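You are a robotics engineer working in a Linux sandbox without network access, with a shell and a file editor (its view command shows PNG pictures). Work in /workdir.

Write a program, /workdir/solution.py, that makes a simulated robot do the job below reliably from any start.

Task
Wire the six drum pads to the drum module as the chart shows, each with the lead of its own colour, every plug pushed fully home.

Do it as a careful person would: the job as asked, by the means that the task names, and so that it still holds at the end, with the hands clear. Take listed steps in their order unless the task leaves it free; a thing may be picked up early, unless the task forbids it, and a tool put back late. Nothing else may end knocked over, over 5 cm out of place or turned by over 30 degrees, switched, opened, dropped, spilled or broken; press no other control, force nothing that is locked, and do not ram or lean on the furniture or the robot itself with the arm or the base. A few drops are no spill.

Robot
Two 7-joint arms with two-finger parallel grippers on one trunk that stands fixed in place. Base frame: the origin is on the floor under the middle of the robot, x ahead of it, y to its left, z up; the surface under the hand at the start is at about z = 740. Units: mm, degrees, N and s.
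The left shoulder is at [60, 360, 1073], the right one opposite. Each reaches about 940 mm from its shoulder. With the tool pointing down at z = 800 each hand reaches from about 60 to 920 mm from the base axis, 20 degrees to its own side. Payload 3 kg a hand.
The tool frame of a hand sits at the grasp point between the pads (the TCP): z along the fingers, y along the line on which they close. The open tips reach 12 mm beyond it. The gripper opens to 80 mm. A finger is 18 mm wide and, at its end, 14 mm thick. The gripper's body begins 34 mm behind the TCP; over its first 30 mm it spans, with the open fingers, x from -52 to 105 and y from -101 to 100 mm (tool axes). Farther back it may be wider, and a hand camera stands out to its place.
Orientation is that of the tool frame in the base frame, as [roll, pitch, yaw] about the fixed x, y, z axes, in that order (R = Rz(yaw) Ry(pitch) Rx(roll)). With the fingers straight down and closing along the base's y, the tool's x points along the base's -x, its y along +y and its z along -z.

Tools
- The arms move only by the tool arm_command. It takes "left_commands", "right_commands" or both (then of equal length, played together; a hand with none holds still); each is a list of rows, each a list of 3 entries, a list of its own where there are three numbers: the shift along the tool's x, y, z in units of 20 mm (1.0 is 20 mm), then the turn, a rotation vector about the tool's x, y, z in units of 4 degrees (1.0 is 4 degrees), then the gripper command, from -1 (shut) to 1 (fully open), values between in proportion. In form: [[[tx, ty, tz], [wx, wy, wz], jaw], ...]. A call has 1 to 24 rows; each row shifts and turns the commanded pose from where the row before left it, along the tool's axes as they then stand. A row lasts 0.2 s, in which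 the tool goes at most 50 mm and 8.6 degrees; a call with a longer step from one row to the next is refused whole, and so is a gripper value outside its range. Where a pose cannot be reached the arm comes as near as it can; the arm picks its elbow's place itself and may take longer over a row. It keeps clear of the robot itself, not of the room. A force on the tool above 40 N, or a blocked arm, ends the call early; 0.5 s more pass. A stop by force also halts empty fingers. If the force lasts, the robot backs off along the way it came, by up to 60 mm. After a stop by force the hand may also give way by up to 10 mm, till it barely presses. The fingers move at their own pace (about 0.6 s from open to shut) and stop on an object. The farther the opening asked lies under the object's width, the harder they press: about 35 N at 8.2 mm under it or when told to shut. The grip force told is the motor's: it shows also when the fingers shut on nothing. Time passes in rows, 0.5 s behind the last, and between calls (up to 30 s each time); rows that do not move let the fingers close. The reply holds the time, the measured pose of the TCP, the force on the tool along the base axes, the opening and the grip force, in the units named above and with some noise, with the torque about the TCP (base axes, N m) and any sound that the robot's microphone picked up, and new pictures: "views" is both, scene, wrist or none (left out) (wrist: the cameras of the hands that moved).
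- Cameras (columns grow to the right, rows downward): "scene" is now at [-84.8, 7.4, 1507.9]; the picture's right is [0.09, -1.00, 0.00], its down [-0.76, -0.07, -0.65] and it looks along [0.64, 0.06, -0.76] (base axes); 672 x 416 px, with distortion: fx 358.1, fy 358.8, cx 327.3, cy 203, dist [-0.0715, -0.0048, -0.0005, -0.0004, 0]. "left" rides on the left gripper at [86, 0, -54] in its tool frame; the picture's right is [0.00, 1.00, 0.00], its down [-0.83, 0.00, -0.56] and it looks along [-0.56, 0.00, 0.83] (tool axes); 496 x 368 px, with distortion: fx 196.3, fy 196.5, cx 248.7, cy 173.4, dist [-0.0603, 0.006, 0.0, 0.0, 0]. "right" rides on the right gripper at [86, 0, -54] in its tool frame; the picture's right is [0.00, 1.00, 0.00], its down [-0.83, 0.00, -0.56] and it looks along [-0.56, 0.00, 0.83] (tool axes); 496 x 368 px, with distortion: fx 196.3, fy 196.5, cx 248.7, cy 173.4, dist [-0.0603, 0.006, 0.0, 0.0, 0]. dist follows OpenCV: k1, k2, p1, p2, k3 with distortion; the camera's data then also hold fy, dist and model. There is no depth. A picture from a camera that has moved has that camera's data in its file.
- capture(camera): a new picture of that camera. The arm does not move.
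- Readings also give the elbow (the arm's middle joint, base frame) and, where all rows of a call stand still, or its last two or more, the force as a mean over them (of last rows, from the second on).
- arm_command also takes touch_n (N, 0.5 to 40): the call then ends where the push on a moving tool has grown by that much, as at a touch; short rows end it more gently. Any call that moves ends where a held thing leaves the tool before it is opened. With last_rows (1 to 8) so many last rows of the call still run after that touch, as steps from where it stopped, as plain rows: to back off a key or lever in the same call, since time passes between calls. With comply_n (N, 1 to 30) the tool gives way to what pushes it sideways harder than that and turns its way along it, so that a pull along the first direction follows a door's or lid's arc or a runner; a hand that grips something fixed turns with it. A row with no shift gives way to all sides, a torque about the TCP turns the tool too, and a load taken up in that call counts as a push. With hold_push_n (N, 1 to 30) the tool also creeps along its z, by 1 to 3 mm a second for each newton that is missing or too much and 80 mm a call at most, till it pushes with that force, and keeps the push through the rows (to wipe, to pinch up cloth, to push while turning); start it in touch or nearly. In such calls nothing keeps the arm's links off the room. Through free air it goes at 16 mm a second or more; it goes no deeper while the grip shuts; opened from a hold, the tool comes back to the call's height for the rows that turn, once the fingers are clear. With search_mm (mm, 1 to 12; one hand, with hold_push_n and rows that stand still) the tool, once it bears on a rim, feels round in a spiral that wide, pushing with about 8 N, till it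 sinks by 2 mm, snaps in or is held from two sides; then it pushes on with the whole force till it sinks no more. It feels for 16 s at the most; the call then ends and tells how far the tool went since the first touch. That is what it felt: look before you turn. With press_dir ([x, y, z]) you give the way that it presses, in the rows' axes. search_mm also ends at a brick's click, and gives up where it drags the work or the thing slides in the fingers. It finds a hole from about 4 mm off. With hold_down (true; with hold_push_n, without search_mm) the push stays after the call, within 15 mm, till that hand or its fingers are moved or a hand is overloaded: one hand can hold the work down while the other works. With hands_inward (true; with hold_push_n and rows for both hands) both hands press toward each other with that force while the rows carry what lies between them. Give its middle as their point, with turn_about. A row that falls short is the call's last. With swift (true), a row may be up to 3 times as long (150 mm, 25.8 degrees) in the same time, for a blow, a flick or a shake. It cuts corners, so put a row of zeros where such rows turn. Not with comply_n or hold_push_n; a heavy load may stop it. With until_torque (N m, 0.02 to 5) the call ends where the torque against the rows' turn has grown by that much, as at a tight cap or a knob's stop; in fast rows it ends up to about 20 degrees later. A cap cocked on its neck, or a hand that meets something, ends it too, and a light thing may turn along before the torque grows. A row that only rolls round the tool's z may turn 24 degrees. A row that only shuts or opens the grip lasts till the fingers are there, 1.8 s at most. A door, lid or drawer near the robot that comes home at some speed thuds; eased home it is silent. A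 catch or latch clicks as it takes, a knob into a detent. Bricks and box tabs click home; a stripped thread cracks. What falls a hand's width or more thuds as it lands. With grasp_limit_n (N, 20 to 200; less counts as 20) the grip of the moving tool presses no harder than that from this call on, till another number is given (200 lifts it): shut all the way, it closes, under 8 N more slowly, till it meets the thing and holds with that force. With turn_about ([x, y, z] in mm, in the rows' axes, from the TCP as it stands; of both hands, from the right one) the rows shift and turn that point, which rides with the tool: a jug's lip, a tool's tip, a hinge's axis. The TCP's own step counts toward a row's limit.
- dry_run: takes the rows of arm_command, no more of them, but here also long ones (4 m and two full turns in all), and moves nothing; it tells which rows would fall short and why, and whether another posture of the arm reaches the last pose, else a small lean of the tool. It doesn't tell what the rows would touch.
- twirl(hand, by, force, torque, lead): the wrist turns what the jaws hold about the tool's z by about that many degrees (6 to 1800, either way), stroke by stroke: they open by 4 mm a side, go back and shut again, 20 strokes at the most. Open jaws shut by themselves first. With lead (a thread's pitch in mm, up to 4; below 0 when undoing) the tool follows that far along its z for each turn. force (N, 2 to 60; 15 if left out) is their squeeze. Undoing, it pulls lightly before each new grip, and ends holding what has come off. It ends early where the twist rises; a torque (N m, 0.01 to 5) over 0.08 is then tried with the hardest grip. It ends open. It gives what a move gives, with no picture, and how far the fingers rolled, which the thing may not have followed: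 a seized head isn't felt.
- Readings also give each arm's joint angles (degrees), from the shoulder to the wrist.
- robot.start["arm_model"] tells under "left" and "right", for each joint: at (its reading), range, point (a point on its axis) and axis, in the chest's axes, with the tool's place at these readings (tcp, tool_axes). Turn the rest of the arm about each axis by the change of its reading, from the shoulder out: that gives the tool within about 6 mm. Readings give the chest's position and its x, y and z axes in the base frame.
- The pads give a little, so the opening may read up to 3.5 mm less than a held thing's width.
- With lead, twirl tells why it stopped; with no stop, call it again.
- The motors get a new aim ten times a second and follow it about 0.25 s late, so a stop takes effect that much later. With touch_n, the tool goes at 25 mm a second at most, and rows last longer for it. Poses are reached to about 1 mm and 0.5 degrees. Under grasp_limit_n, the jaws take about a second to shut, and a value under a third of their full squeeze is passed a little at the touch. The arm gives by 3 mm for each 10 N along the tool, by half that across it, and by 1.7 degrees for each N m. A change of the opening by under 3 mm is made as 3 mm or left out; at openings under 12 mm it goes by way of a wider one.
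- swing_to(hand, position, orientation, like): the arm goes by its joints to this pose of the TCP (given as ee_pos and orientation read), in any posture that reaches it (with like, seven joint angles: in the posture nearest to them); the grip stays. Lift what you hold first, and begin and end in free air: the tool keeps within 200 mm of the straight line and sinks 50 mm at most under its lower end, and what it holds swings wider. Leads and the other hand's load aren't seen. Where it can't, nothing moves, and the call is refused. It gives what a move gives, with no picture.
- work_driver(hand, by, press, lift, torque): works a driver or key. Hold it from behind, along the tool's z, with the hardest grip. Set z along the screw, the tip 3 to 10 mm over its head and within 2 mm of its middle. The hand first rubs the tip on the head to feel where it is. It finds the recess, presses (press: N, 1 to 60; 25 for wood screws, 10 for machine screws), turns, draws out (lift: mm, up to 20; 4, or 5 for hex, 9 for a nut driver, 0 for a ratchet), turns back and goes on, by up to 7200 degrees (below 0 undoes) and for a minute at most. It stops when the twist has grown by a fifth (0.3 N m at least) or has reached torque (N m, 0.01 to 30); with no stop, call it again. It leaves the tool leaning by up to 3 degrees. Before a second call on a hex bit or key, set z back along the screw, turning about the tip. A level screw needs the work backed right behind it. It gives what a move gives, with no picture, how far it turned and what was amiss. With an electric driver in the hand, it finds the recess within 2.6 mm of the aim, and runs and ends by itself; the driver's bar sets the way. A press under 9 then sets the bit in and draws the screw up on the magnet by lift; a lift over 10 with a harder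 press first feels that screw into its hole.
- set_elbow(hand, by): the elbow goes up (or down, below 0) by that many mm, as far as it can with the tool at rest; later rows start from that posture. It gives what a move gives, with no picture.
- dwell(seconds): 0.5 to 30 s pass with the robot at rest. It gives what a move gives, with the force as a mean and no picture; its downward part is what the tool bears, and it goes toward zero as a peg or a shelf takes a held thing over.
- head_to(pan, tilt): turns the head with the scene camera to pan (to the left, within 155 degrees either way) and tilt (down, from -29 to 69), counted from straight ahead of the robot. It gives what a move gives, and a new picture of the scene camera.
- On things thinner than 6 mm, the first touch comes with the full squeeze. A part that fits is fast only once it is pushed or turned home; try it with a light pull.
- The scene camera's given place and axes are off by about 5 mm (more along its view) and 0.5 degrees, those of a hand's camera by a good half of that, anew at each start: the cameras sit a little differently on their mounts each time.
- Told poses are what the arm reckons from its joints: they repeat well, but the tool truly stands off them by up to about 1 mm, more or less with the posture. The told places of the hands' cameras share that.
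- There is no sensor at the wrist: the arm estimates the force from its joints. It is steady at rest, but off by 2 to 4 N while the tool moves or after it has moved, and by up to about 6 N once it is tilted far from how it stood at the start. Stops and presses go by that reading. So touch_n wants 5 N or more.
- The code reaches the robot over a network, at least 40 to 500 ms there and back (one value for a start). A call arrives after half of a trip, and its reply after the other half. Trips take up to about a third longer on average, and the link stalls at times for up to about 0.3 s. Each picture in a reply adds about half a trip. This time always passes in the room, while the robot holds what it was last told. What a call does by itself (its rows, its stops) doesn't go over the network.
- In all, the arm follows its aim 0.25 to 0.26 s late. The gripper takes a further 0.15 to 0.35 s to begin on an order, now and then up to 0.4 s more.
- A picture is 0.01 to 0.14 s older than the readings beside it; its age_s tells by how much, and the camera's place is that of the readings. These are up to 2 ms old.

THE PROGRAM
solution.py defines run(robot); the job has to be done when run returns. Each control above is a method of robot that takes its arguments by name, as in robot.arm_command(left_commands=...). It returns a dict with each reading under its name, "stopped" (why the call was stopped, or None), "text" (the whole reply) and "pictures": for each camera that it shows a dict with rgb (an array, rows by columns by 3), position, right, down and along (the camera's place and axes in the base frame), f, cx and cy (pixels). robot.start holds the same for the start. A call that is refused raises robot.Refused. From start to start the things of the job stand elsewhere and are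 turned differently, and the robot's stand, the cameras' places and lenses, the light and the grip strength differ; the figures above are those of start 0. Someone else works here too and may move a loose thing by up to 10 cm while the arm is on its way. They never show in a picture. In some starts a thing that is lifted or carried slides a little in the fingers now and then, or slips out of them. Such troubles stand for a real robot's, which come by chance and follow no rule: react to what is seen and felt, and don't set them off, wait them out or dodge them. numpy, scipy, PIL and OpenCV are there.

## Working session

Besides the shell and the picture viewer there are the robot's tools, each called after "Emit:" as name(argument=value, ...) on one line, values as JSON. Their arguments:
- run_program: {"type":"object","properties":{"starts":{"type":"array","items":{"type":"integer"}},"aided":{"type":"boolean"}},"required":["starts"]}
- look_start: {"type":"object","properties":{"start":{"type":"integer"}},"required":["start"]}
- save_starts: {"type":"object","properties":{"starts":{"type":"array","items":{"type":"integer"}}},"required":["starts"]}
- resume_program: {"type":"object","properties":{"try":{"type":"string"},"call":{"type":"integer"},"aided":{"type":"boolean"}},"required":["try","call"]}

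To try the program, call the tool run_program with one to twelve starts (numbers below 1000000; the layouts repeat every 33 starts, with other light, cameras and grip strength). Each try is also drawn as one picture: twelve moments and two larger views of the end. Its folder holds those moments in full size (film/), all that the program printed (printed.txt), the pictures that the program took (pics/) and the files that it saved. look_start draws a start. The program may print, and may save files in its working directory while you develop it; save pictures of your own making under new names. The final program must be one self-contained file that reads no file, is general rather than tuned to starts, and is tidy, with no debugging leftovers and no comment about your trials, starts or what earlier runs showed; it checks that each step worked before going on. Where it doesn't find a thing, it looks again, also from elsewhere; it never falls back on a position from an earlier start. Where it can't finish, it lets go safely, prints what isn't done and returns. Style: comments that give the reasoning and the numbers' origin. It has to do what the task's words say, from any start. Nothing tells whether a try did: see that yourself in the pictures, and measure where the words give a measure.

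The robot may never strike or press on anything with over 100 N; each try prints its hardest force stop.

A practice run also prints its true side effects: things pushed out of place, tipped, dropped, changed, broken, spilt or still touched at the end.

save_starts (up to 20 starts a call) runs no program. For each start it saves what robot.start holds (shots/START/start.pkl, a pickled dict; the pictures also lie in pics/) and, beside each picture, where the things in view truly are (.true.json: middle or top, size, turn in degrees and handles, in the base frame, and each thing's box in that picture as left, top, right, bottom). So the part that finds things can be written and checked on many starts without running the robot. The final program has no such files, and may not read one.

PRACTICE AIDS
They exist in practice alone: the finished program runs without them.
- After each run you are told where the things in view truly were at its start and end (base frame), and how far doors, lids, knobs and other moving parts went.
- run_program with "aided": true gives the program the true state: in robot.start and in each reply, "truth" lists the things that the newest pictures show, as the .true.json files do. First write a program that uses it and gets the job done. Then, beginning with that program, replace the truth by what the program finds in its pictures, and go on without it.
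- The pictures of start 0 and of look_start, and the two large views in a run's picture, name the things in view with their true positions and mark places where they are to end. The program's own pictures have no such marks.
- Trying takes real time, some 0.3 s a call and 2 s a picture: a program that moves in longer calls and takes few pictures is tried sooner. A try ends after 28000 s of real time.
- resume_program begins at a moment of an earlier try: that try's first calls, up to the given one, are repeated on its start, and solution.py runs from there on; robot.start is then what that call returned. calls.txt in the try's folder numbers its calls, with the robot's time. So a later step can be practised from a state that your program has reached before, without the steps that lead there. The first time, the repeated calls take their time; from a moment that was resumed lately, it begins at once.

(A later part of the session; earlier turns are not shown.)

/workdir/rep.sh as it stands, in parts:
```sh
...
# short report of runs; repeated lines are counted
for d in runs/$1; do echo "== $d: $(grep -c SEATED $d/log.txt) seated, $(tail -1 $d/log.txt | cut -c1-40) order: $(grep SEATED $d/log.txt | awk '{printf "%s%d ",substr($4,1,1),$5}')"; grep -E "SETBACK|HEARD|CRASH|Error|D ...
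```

```bash
cd /workdir && grep -v -E '  push|regrip|ready|fed|socket|swung' runs/024_start114/log.txt | cut -c1-190 | tail -120
```

```text
  100 c58 gap 30.9
  138 c82 SEATED red 54.0
  141 c85 turn 280.0
  141 c85 white 280.0 [(array([211., 101.]), -84, 0.84), (array([253.,  96.]), -84, 0.76)] 0.3
  146 c87 close [251.6  95.4] -82 0.76 sides turned 0.0 lean 0.0 tips 0.6 -4.0 0.0 cost 0.2
  152 c90 touch True early -1.4 [-0.8  1.6  0.7]
  154 c92 gap 13.3
  176 c104 SEATED white 280.0
  178 c107 turn 170.0
  178 c107 green 170.0 [(array([113.,  53.]), -97, 0.78), (array([71., 47.]), -98, 0.64)] 1.6
  184 c109 close [112.5  52.7] -99 0.67 sides turned 0.0 lean 0.0 tips 0.6 0.0 -2.5 cost 6.4
  192 c113 touch True early -1.7 [-1.   1.   1.3]
  195 c116 gap 13.3
  218 c128 SEATED green 170.0
  237 c141 right rack [669.3  84.9 741. ] 0.02669786041471459 [-1.1  0.7  3.7 -0.2  0.3  0. ] 0.09643725485264554
  240 c144 turn -390.0
  240 c144 orange -390.0 [(array([ 163., -121.]), 93, 0.81), (array([ 117., -126.]), 86, 0.73)] 4.0
  244 c146 close [ 116.5 -125.1] 86 0.8 ends turned -90.0 lean 8.0 tips 9.4 0.0 0.0 cost 4.2
  253 c151 touch True early -1.4 [-0.1 -0.2  3.9]
  256 c153 gap 30.9
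  294 c177 SEATED orange -390.0
  296 c180 turn -280.0
  296 c180 blue -280.0 [(array([ 95., -96.]), 92, 0.76), (array([ 52., -99.]), 72, 0.69)] 4.0
  301 c182 close [ 51.6 -99.1] 71 0.88 ends turned -90.0 lean 0.0 tips 10.7 0.0 0.0 cost 3.6
  310 c187 touch True early -1.0 [0.4 0.7 3.5]
  312 c189 gap 30.9
  350 c214 SEATED blue -280.0
  353 c217 turn -90.0
  353 c217 blue -90.0 [(array([  99., -145.]), 85, 0.8)] 3.7
  357 c219 close [  98.9 -144.8] 85 0.88 ends turned -90.0 lean 0.0 tips 10.7 0.0 0.0 cost 3.5
  364 c222 touch True early -0.9 [-0.4  0.9  2.7]
  366 c224 gap 30.9
  405 c249 SEATED blue -90.0
  408 c252 turn -170.0
  408 c252 yellow -170.0 [(array([ 254., -100.]), 92, 0.76), (array([212., -98.]), 92, 0.76)] 1.0
  413 c254 close [254.2 -99. ] 92 0.85 sides turned 0.0 lean 0.0 tips 0.6 -4.0 0.0 cost 0.3
  420 c257 touch True early -1.6 [0.1 0.7 3. ]
  422 c259 gap 13.3
  446 c273 SEATED yellow -170.0
  448 c276 turn -54.0
  448 c276 orange -54.0 [(array([ 167., -220.]), 81, 0.56)] 23.9
  454 c278 pluck cost 22.6 cover 0 score 0.65
  454 c278 DRAG [ 167. -217.] 80 at 192 -36 cost 5.5
  464 c281 touch True early -1.6 [-1.4  0.2  2.1]
  466 c283 gap 3.1
  466 c283   spot [ 138. -150.] 80
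  508 c287   trail [ 176. -366.   42.] [1.  0.5 2.3] 3.1
  516 c293 turn -54.0
  516 c293 orange -54.0 [(array([ 175., -165.]), 79, 0.77)] 10.5
  520 c295 close [ 174.9 -164.6] 79 0.82 ends turned -90.0 lean 0.0 tips 10.7 0.0 0.0 cost 9.8
  529 c300 touch True early -1.1 [1.  0.9 3.6]
  531 c302 gap 30.9
  568 c325 SEATED orange -54.0
  576 c330 turn -18.0
  576 c330 green -18.0 [(array([71., 47.]), -99, 0.63)] 28.5
  581 c332 pluck cost 47.1 cover 30 score 0.70
  581 c332 SETBACK: the green lead lies out of reach
  584 c335 turn -18.0
  584 c335 green -18.0 [(array([71., 46.]), -99, 0.65)] 28.5
  589 c337 pluck cost 49.0 cover 26 score 0.69
  589 c337 SETBACK: the green lead lies out of reach
  592 c340 turn -18.0
  592 c340 green -18.0 [(array([71., 46.]), -99, 0.65)] 28.5
  596 c342 pluck cost 49.1 cover 27 score 0.70
  596 c342 SETBACK: the green lead lies out of reach
  600 c345 turn -18.0
  600 c345 green -18.0 [(array([72., 47.]), -99, 0.59)] 28.5
  604 c347 pluck cost 49.2 cover 26 score 0.71
  604 c347 SETBACK: the green lead lies out of reach
  608 c350 turn 90.0
  608 c350 white 90.0 [(array([211., 103.]), -82, 0.77)] 0.2
  613 c352 close [210.5 101.7] -82 0.78 sides turned 0.0 lean 0.0 tips 0.6 -4.0 0.0 cost 0.2
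  620 c355 touch True early -1.5 [-2.1  1.2 -0.2]
  622 c357 gap 13.0
  644 c369 SEATED white 90.0
  652 c374 turn 18.0
  652 c374 yellow 18.0 [(array([211., -82.]), 105, 0.79)] 0.3
  658 c376 close [212.1 -81.2] 105 0.84 sides turned 0.0 lean 0.0 tips 0.6 -4.0 0.0 cost 0.3
  667 c381 touch True early -1.6 [0.  0.4 1.6]
  669 c383 gap 13.5
  693 c397 SEATED yellow 18.0
  702 c403 turn -18.0
  702 c403 green -18.0 [(array([71., 46.]), -99, 0.61)] 28.5
  706 c405 pluck cost 48.3 cover 54 score 0.70
  706 c405 SETBACK: the green lead lies out of reach
  710 c408 turn -18.0
  710 c408 green -18.0 [(array([71., 46.]), -99, 0.61)] 28.3
  714 c410 pluck cost 49.2 cover 57 score 0.68
  714 c410 SETBACK: the green lead lies out of reach
  717 c413 turn -18.0
  717 c413 green -18.0 [(array([71., 46.]), -99, 0.59)] 28.5
  721 c415 pluck cost 49.5 cover 55 score 0.69
  721 c415 SETBACK: the green lead lies out of reach
  724 c418 turn -18.0
  724 c418 green -18.0 [(array([71., 46.]), -99, 0.59)] 28.4
  728 c420 pluck cost 49.2 cover 53 score 0.68
  728 c420 SETBACK: the green lead lies out of reach
  732 c423 turn -18.0
  732 c423 green -18.0 [(array([71., 46.]), -99, 0.6)] 28.5
  736 c425 close [70.6 49.3] -99 0.69 ends turned 90.0 lean 0.0 tips 10.7 0.0 0.0 cost 48.2
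  742 c428 touch True early 3.2 [-0.4 -0.8  1.7]
  744 c430 gap 20.8
  744 c430 SETBACK: the fingers closed to 21 mm, which is not the barrel
  751 c434 turn -18.0
  751 c434 green -18.0 [(array([72., 44.]), -98, 0.59)] 33.0
  755 c436 pluck cost 54.2 cover 64 score 0.62
  755 c436 SETBACK: the green lead lies out of reach
  758 c439 turn -18.0
  758 c439 green -18.0 [(array([71., 45.]), -98, 0.61)] 29.0
  763 c441 close [70.3 48.3] -98 0.62 ends turned 90.0 lean 0.0 tips 10.7 0.0 0.0 cost 50.3
  770 c444 touch True early 2.9 [ 0.8 -0.3  3. ]
  772 c446 gap 21.1
  772 c446 SETBACK: the fingers closed to 21 mm, which is not the barrel
  778 c450 turn -18.0
  778 c450 green -18.0 [(array([72., 43.]), -95, 0.64)] 38.5
  782 c452 close [71.  48.4] -95 0.5 ends turned 90.0 lean 0.0 tips 10.7 0.0 0.0 cost 54.7
  789 c455 touch True early 1.6 [-0.5 -0.2  3.1]
  792 c457 gap 21.6
  792 c457 SETBACK: the fingers closed to 22 mm, which is not the barrel
  814 c470 DONE 11
```

```bash
cd /workdir && cat sh.py; ls runs/024_start110/pics | sed -n '1,200p' | tr '\n' ' ' | cut -c1-1500; echo; sed -n '/c347 close/,/c374/p' runs/024_start110/log.txt | cut -c1-170
```

```text
import sys,glob,cv2,numpy as np,os
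def pics(d):
    calls=[int(l.split()[0]) for l in open(d+'/calls.txt') if l.split()[3] in('capture','head_to')]
    F=[f for f in sorted(glob.glob(d+'/pics/*.png'),key=lambda f:int(os.path.basename(f).split('_')[0])) if not os.path.basename(f).startswith('000')]
    return list(zip(calls[len(calls)-len(F):] if len(F)<len(calls) else calls,F))
if __name__=='__main__':
  ims=[]; sc=1
  for arg in sys.argv[1:]:
    if ':' not in arg: sc=float(arg); continue
    run,rng=arg.split(':'); d=glob.glob('runs/'+run)[0]
    for part in rng.split(','):
      a,b=(part.split('-')*2)[:2]
      for n,f in pics(d):
        if int(a)<=n<=int(b):
            im=cv2.imread(f); im=im[::-1,::-1][48:] if 'scene' not in f else im[30:350,90:586]
            im=cv2.resize(im,None,fx=sc,fy=sc,interpolation=cv2.INTER_AREA); cv2.putText(im,run.split('start')[-1]+':'+str(n),(5,20),0,0.6,(0,0,255),2); ims.append(im)
  k=min(int(3/sc+0.01),len(ims))
  while len(ims)%k: ims.append(ims[0]*0)
  cv2.imwrite('v/a.png', np.vstack([np.hstack(ims[i:i+k]) for i in range(0,len(ims),k)])); print(len(ims))
000_left.json 000_left.png 000_right.json 000_right.png 000_scene.json 000_scene.png 003_scene.json 003_scene.png 004_scene.json 004_scene.png 007_left.json 007_left.png 009_left.json 009_left.png 011_left.json 011_left.png 014_left.json 014_left.png 016_left.json 016_left.png 018_left.json 018_left.png 021_left.json 021_left.png 037_left.json 037_left.png 044_left.json 044_left.png 047_left.json 047_left.png 062_left.json 062_left.png 064_left.json 064_left.png 067_left.json 067_left.png 080_left.json 080_left.png 087_left.json 087_left.png 090_left.json 090_left.png 105_left.json 105_left.png 107_left.json 107_left.png 110_left.json 110_left.png 124_left.json 124_left.png 133_left.json 133_left.png 135_left.json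 135_left.png 138_left.json 138_left.png 150_left.json 150_left.png 159_left.json 159_left.png 164_right.json 164_right.png 166_right.json 166_right.png 168_right.json 168_right.png 170_right.json 170_right.png 173_right.json 173_right.png 175_right.json 175_right.png 177_right.json 177_right.png 193_right.json 193_right.png 202_right.json 202_right.png 204_right.json 204_right.png 206_right.json 206_right.png 219_right.json 219_right.png 226_right.json 226_right.png 228_right.json 228_right.png 241_right.json 241_right.png 243_right.json 243_right.png 245_right.json 245_right.png 258_right.json 258_right.png 265_right.json 265_right.png 267_right.json 267_right.png 280_right.json 280_right.png 282_right.json 282_right.png 284_right.json 284_right.png 297_right.json 

  581 c347 close [161.8 155.2] -118 0.82 ends turned 90.0 lean 0.0 tips 10.7 0.0 0.0 cost 4.6
  589 c352 touch True early 2.2 [ 0.6 -0.1  2.1]
  591 c354 gap 31.0
  602 c361 ready [-1.7  0.2 -0.1] [40.1, 34.9, -6.4, 116.0, 36.3, 25.3, 92.9] 
  606 c362 fed [10.2  0.  -0.4] [-11.7   2.9   0.3]
  615 c369 socket -18.0 out 39.9 side -7.4 heading -1.8 score 0.12
  615 c369 SETBACK: the plug did not stay in its socket
  617 c372 turn 90.0
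  617 c372 white 90.0 [(array([140., 142.]), -78, 0.89)] 0.2
  623 c374 close [139.7 138.9] -78 0.83 sides turned 0.0 lean 0.0 tips 0.6 -4.0 0.0 cost 0.2
```

```bash
cd /workdir && python sh.py '024_start110:325-412' 0.75
```

```text
20
```

View /workdir/v/a.png

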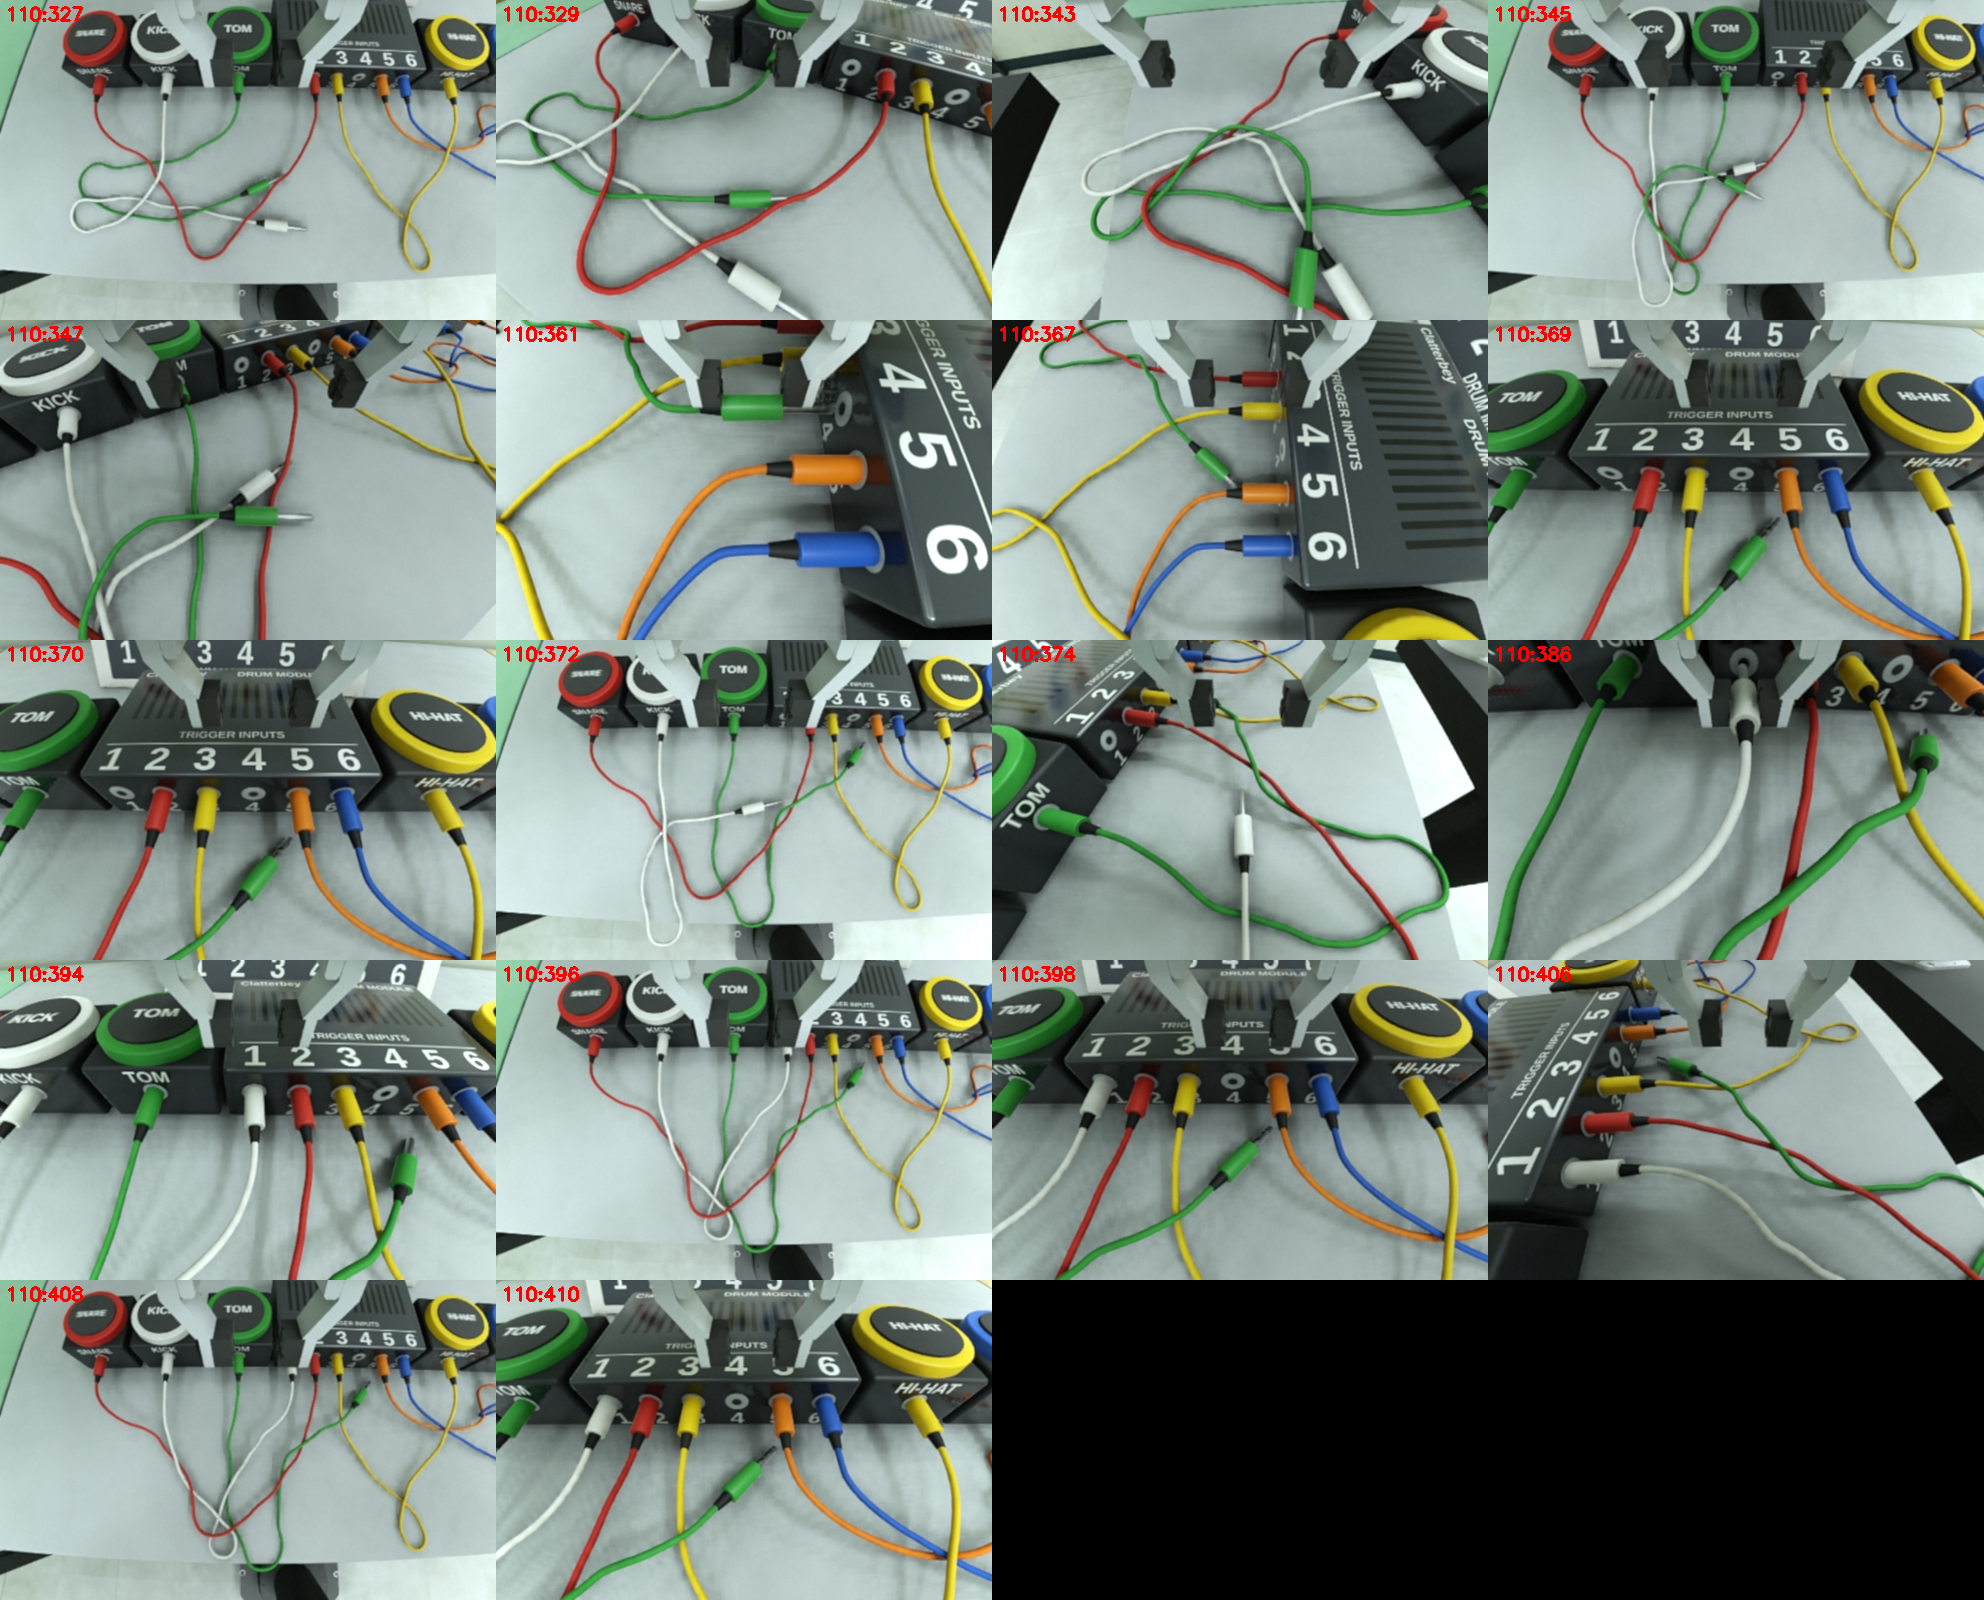

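```bash
cd /workdir && python sh.py '024_start114:18-22,105-110,125-130,328-334,401-432' 1
```

```text
24
```

View /workdir/v/a.png

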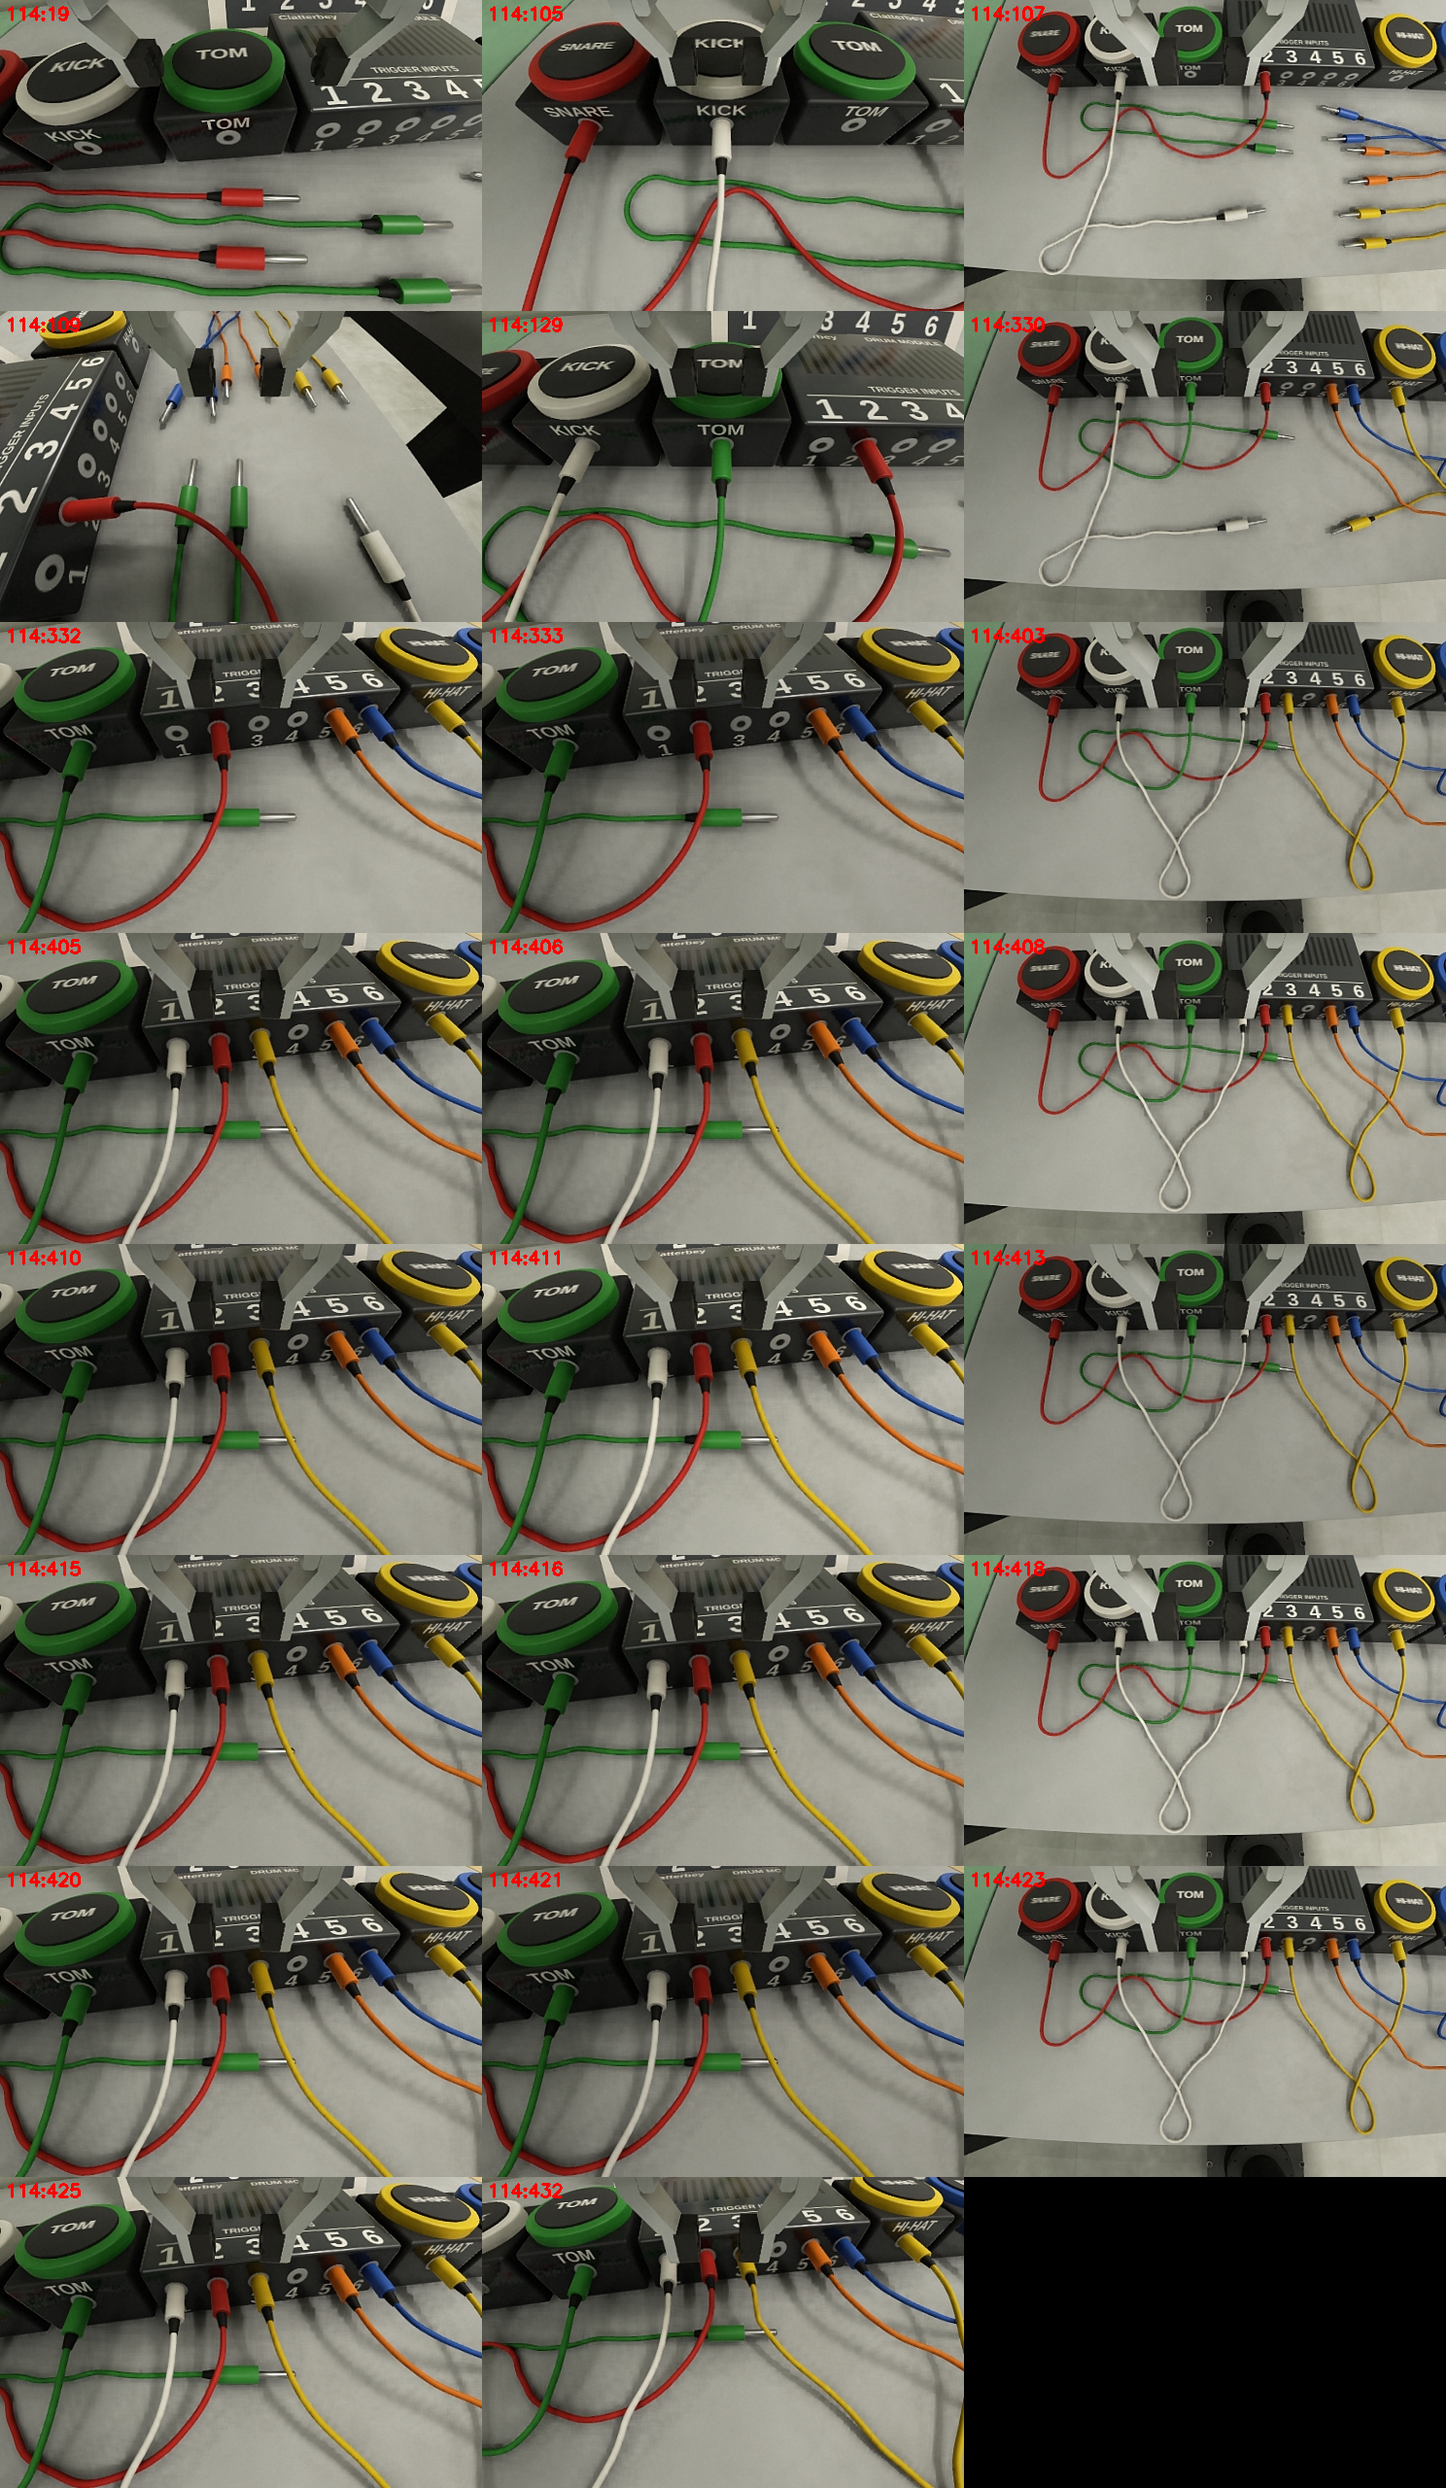

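```bash
cd /workdir && cat runs/02[24]_*/log.txt | grep -E 'SETBACK|HEARD|STOPPED|shed|CHECK|missing' | sed -E 's/^ *[0-9]+ c[0-9]+ //' | cut -c1-60 | sed -E 's/[0-9]+/N/g' | sort | uniq -c | sort -rn | head -30; for d in runs/024_*; do echo "$d $(grep -c DRAG $d/log.txt) plucks, $(grep -c SETBACK $d/log.txt) setbacks: $(grep SETBACK $d/log.txt | cut -c1-60 | awk '{print $2, $5,$6,$7,$8}' | head -4 | tr '\n' ';')"; done
```

```text
     17 SETBACK: the green plug is no longer there
     14 SETBACK: the fingers missed the cable
     10 shed N N
      9 SETBACK: the green lead lies out of reach
      6 SETBACK: the plug did not stay in its socket
      4 missing yellow [array([ N., -N.]), array([ N., -N.])
      4 SETBACK: the yellow plug is no longer there
      4 SETBACK: the fingers closed to N mm, which is not the barre
      2 STOPPED stopped in row N (left hand): the force on the tool 
      2 SETBACK: the fingers came down on something
      1 shed None [-N.N -N.N  N.N]
      1 missing yellow [array([ N., -N.])] N
      1 missing green [] N
      1 STOPPED stopped in row N (right hand): the held thing left t
      1 STOPPED stopped in row N (left hand): the held thing left t
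      1 SETBACK: the plug slipped
      1 SETBACK: stopped in row N (right hand): the held thing left 
      1 SETBACK: stopped in row N (left hand): the held thing left 
      1 HEARD thud
runs/024_start102 3 plucks, 1 setbacks: c347 fingers missed the cable;
runs/024_start103 1 plucks, 0 setbacks: 
runs/024_start104 1 plucks, 0 setbacks: 
runs/024_start106 0 plucks, 0 setbacks: 
runs/024_start107 0 plucks, 0 setbacks: 
runs/024_start108 2 plucks, 1 setbacks: c227 plug did not stay;
runs/024_start109 0 plucks, 0 setbacks: 
runs/024_start110 10 plucks, 10 setbacks: c369 plug did not stay;c403 fingers missed the cable;c417 fingers missed the cable;c431 fingers missed the cable;
runs/024_start111 1 plucks, 3 setbacks: c39 plug did not stay;c54 plug slipped  ;c452 plug did not stay;
runs/024_start112 0 plucks, 0 setbacks: 
runs/024_start114 1 plucks, 12 setbacks: c332 green lead lies out;c337 green lead lies out;c342 green lead lies out;c347 green lead lies out;
runs/024_start115 2 plucks, 1 setbacks: c120 fingers missed the cable;
```

```bash
cd /workdir && python - <<'E'
import cv2,glob,numpy as np
ims=[]
for s in (102,103,104,106,107,108,109,111,112,115):
    f=sorted(glob.glob(f'runs/024_start{s}/film/*.png'))
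    if s==102: print([x.split('/')[-1] for x in f], cv2.imread(f[-1]).shape)
E
```

```text
['00_0s.png', '01_32s.png', '02_59s.png', '03_98s.png', '04_124s.png', '05_181s.png', '06_229s.png', '07_325s.png', '08_404s.png', '09_559s.png', '10_656s.png', '11_743s.png'] (400, 640, 3)
```

```bash
cd /workdir && python - <<'E'
import cv2,glob,numpy as np
ims=[]
for s in (102,103,104,106,107,108,109,111,112,114,115,110):
    f=sorted(glob.glob(f'runs/024_start{s}/film/*.png'))
    im=cv2.imread(f[-1]); cv2.putText(im,str(s),(5,25),0,0.8,(0,0,255),2); ims.append(im)
cv2.imwrite('v/a.png', np.vstack([np.hstack(ims[i:i+3]) for i in range(0,12,3)]))
E
```

```text
(no output)
```

View /workdir/v/a.png

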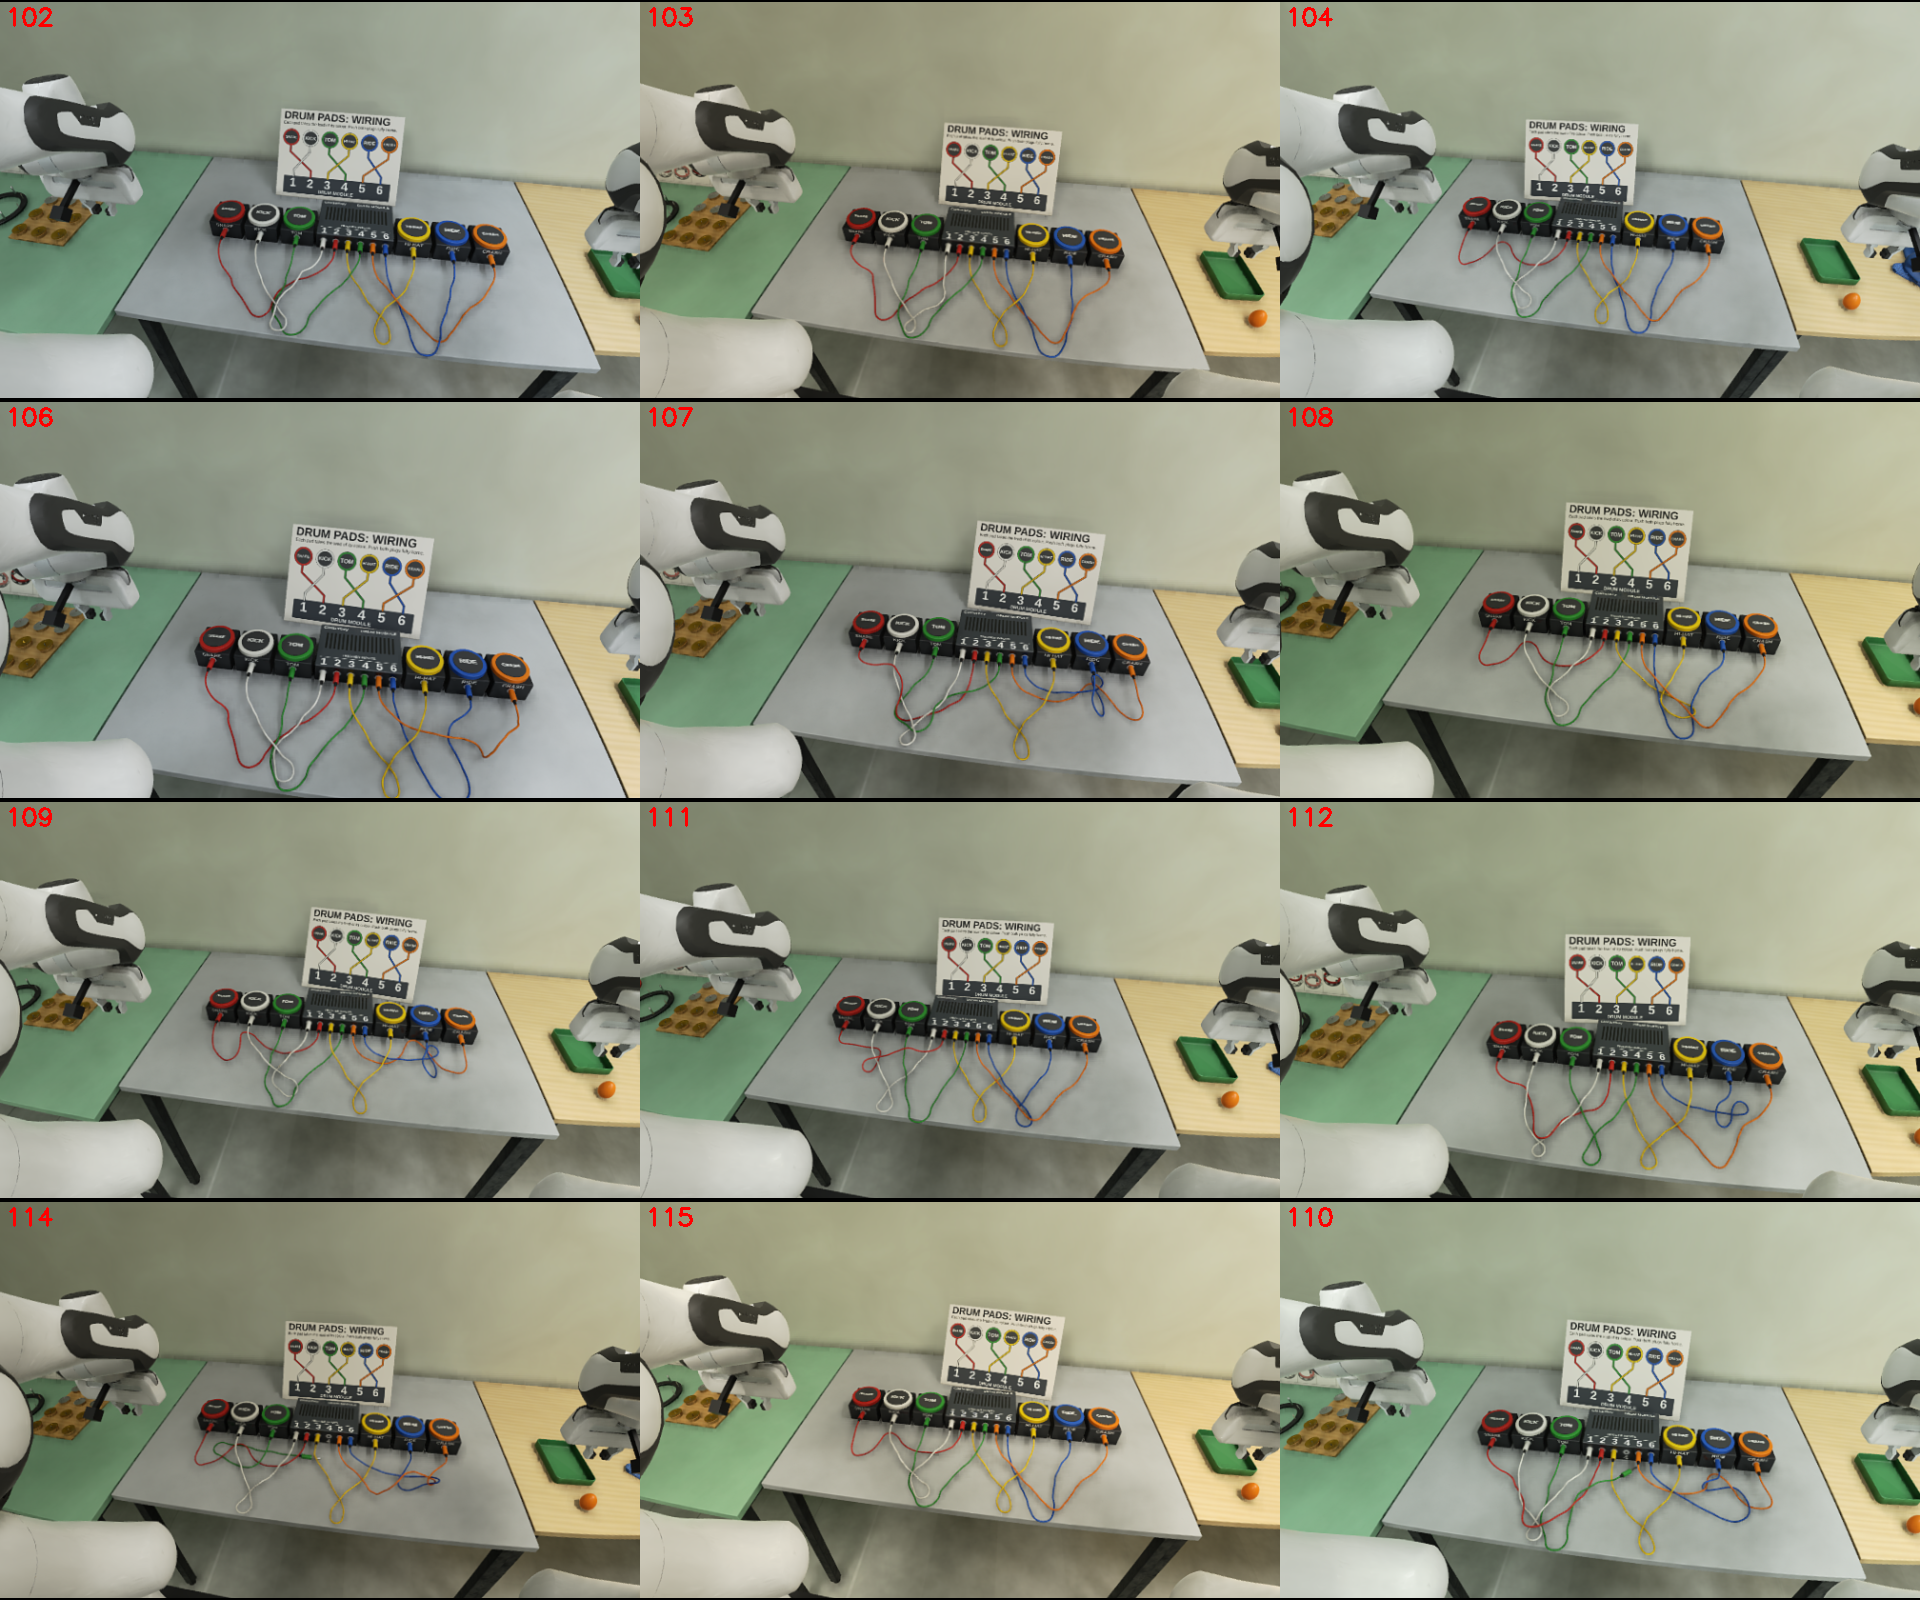

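```bash
cd /workdir && grep -h -B3 'missed the cable' runs/024_start102/log.txt runs/024_start115/log.txt runs/022_*/log.txt | cut -c1-110; grep -B6 'did not stay' runs/02[24]_*/log.txt | grep -E 'close|fed|socket' | cut -c6-150
```

```text
  566 c342 DRAG [196. 208.] -98 at 104 2 cost 1.6
  575 c345 touch True early -0.7 [ 1.3 -0.4  1.9]
  577 c347 gap 0.0
  577 c347 SETBACK: the fingers missed the cable
--
  183 c112 DRAG [118.  75.] -92 at 144 88 cost 9.3
  196 c118 touch True early 2.2 [-1.8  0.9  1. ]
  198 c120 gap 0.0
  198 c120 SETBACK: the fingers missed the cable
--
  847 c461 DRAG [ 118. -172.] 101 at 80 61 cost 1.2
  854 c464 touch True early -1.0 [2.3 1.1 3.3]
  856 c466 gap 0.0
  856 c466 SETBACK: the fingers missed the cable
--
  971 c519 DRAG [ 202. -215.] 21 at 64 37 cost 0.3
  985 c524 touch True early -1.3 [2.3 2.6 1.3]
  987 c526 gap 0.0
  987 c526 SETBACK: the fingers missed the cable
--
  223 c114 DRAG [93. 82.] -94 at 112 -27 cost 4.9
  234 c119 touch True early 1.7 [ 0.4 -1.   4.1]
  236 c121 gap 0.0
  236 c121 SETBACK: the fingers missed the cable
022_start31/log.txt-  345 c174 close [ 117.6 -107.2] 108 0.78 ends turned -90.0 lean 0.0 tips 10.7 0.0 3.0 cost 5.3
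022_start31/log.txt-  370 c187 fed [ 8.   0.2 -0.8] [-2.8 -0.8 -1.7]
022_start31/log.txt-  379 c193 socket -390.0 out 4.0 side -5.2 heading 8.4 score 0.04
022_start31/log.txt:  379 c193 SETBACK: the plug did not stay in its socket
022_start55/log.txt-   90 c54 close [ 68.8 231. ] -89 0.87 ends turned 90.0 lean 0.0 tips 10.7 0.0 0.0 cost 3.3
022_start55/log.txt-  113 c68 fed [11.2  0.1 -0.6] [-11.4   0.2  -1.2]
022_start55/log.txt-  121 c74 socket 54.0 out -0.0 side 0.0 heading 0.0 score 0.00
022_start55/log.txt:  121 c74 SETBACK: the plug did not stay in its socket
024_start108/log.txt-  358 c209 close [  75.  -124.1] 88 0.88 ends turned -90.0 lean 0.0 tips 10.7 0.0 0.0 cost 3.3
024_start108/log.txt-  378 c220 fed [10.5 -0.4  0.2] [-1.7 -0.7 -1.4]
024_start108/log.txt-  387 c227 socket -90.0 out -0.0 side -0.0 heading -0.1 score 0.00
024_start108/log.txt:  387 c227 SETBACK: the plug did not stay in its socket
024_start110/log.txt-  581 c347 close [161.8 155.2] -118 0.82 ends turned 90.0 lean 0.0 tips 10.7 0.0 0.0 cost 4.6
024_start110/log.txt-  606 c362 fed [10.2  0.  -0.4] [-11.7   2.9   0.3]
024_start110/log.txt-  615 c369 socket -18.0 out 39.9 side -7.4 heading -1.8 score 0.12
024_start110/log.txt:  615 c369 SETBACK: the plug did not stay in its socket
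024_start111/log.txt-   36 c19 close [35.  61.4] -85 0.89 ends turned 90.0 lean 8.0 tips 9.4 0.0 0.0 cost 4.1
024_start111/log.txt-   61 c32 fed [ 9.7  0.4 -1. ] [-1.3  1.   0. ]
024_start111/log.txt-   70 c39 socket 390.0 out 0.0 side 0.0 heading 0.1 score 0.00
024_start111/log.txt:   70 c39 SETBACK: the plug did not stay in its socket
024_start111/log.txt-  876 c441 fed [13.5 -0.3 -0.2] [-2.6 -1.2  1.2]
024_start111/log.txt-  894 c452 socket 390.0 out 0.0 side 0.0 heading 0.1 score 0.00
024_start111/log.txt:  894 c452 SETBACK: the plug did not stay in its socket
```

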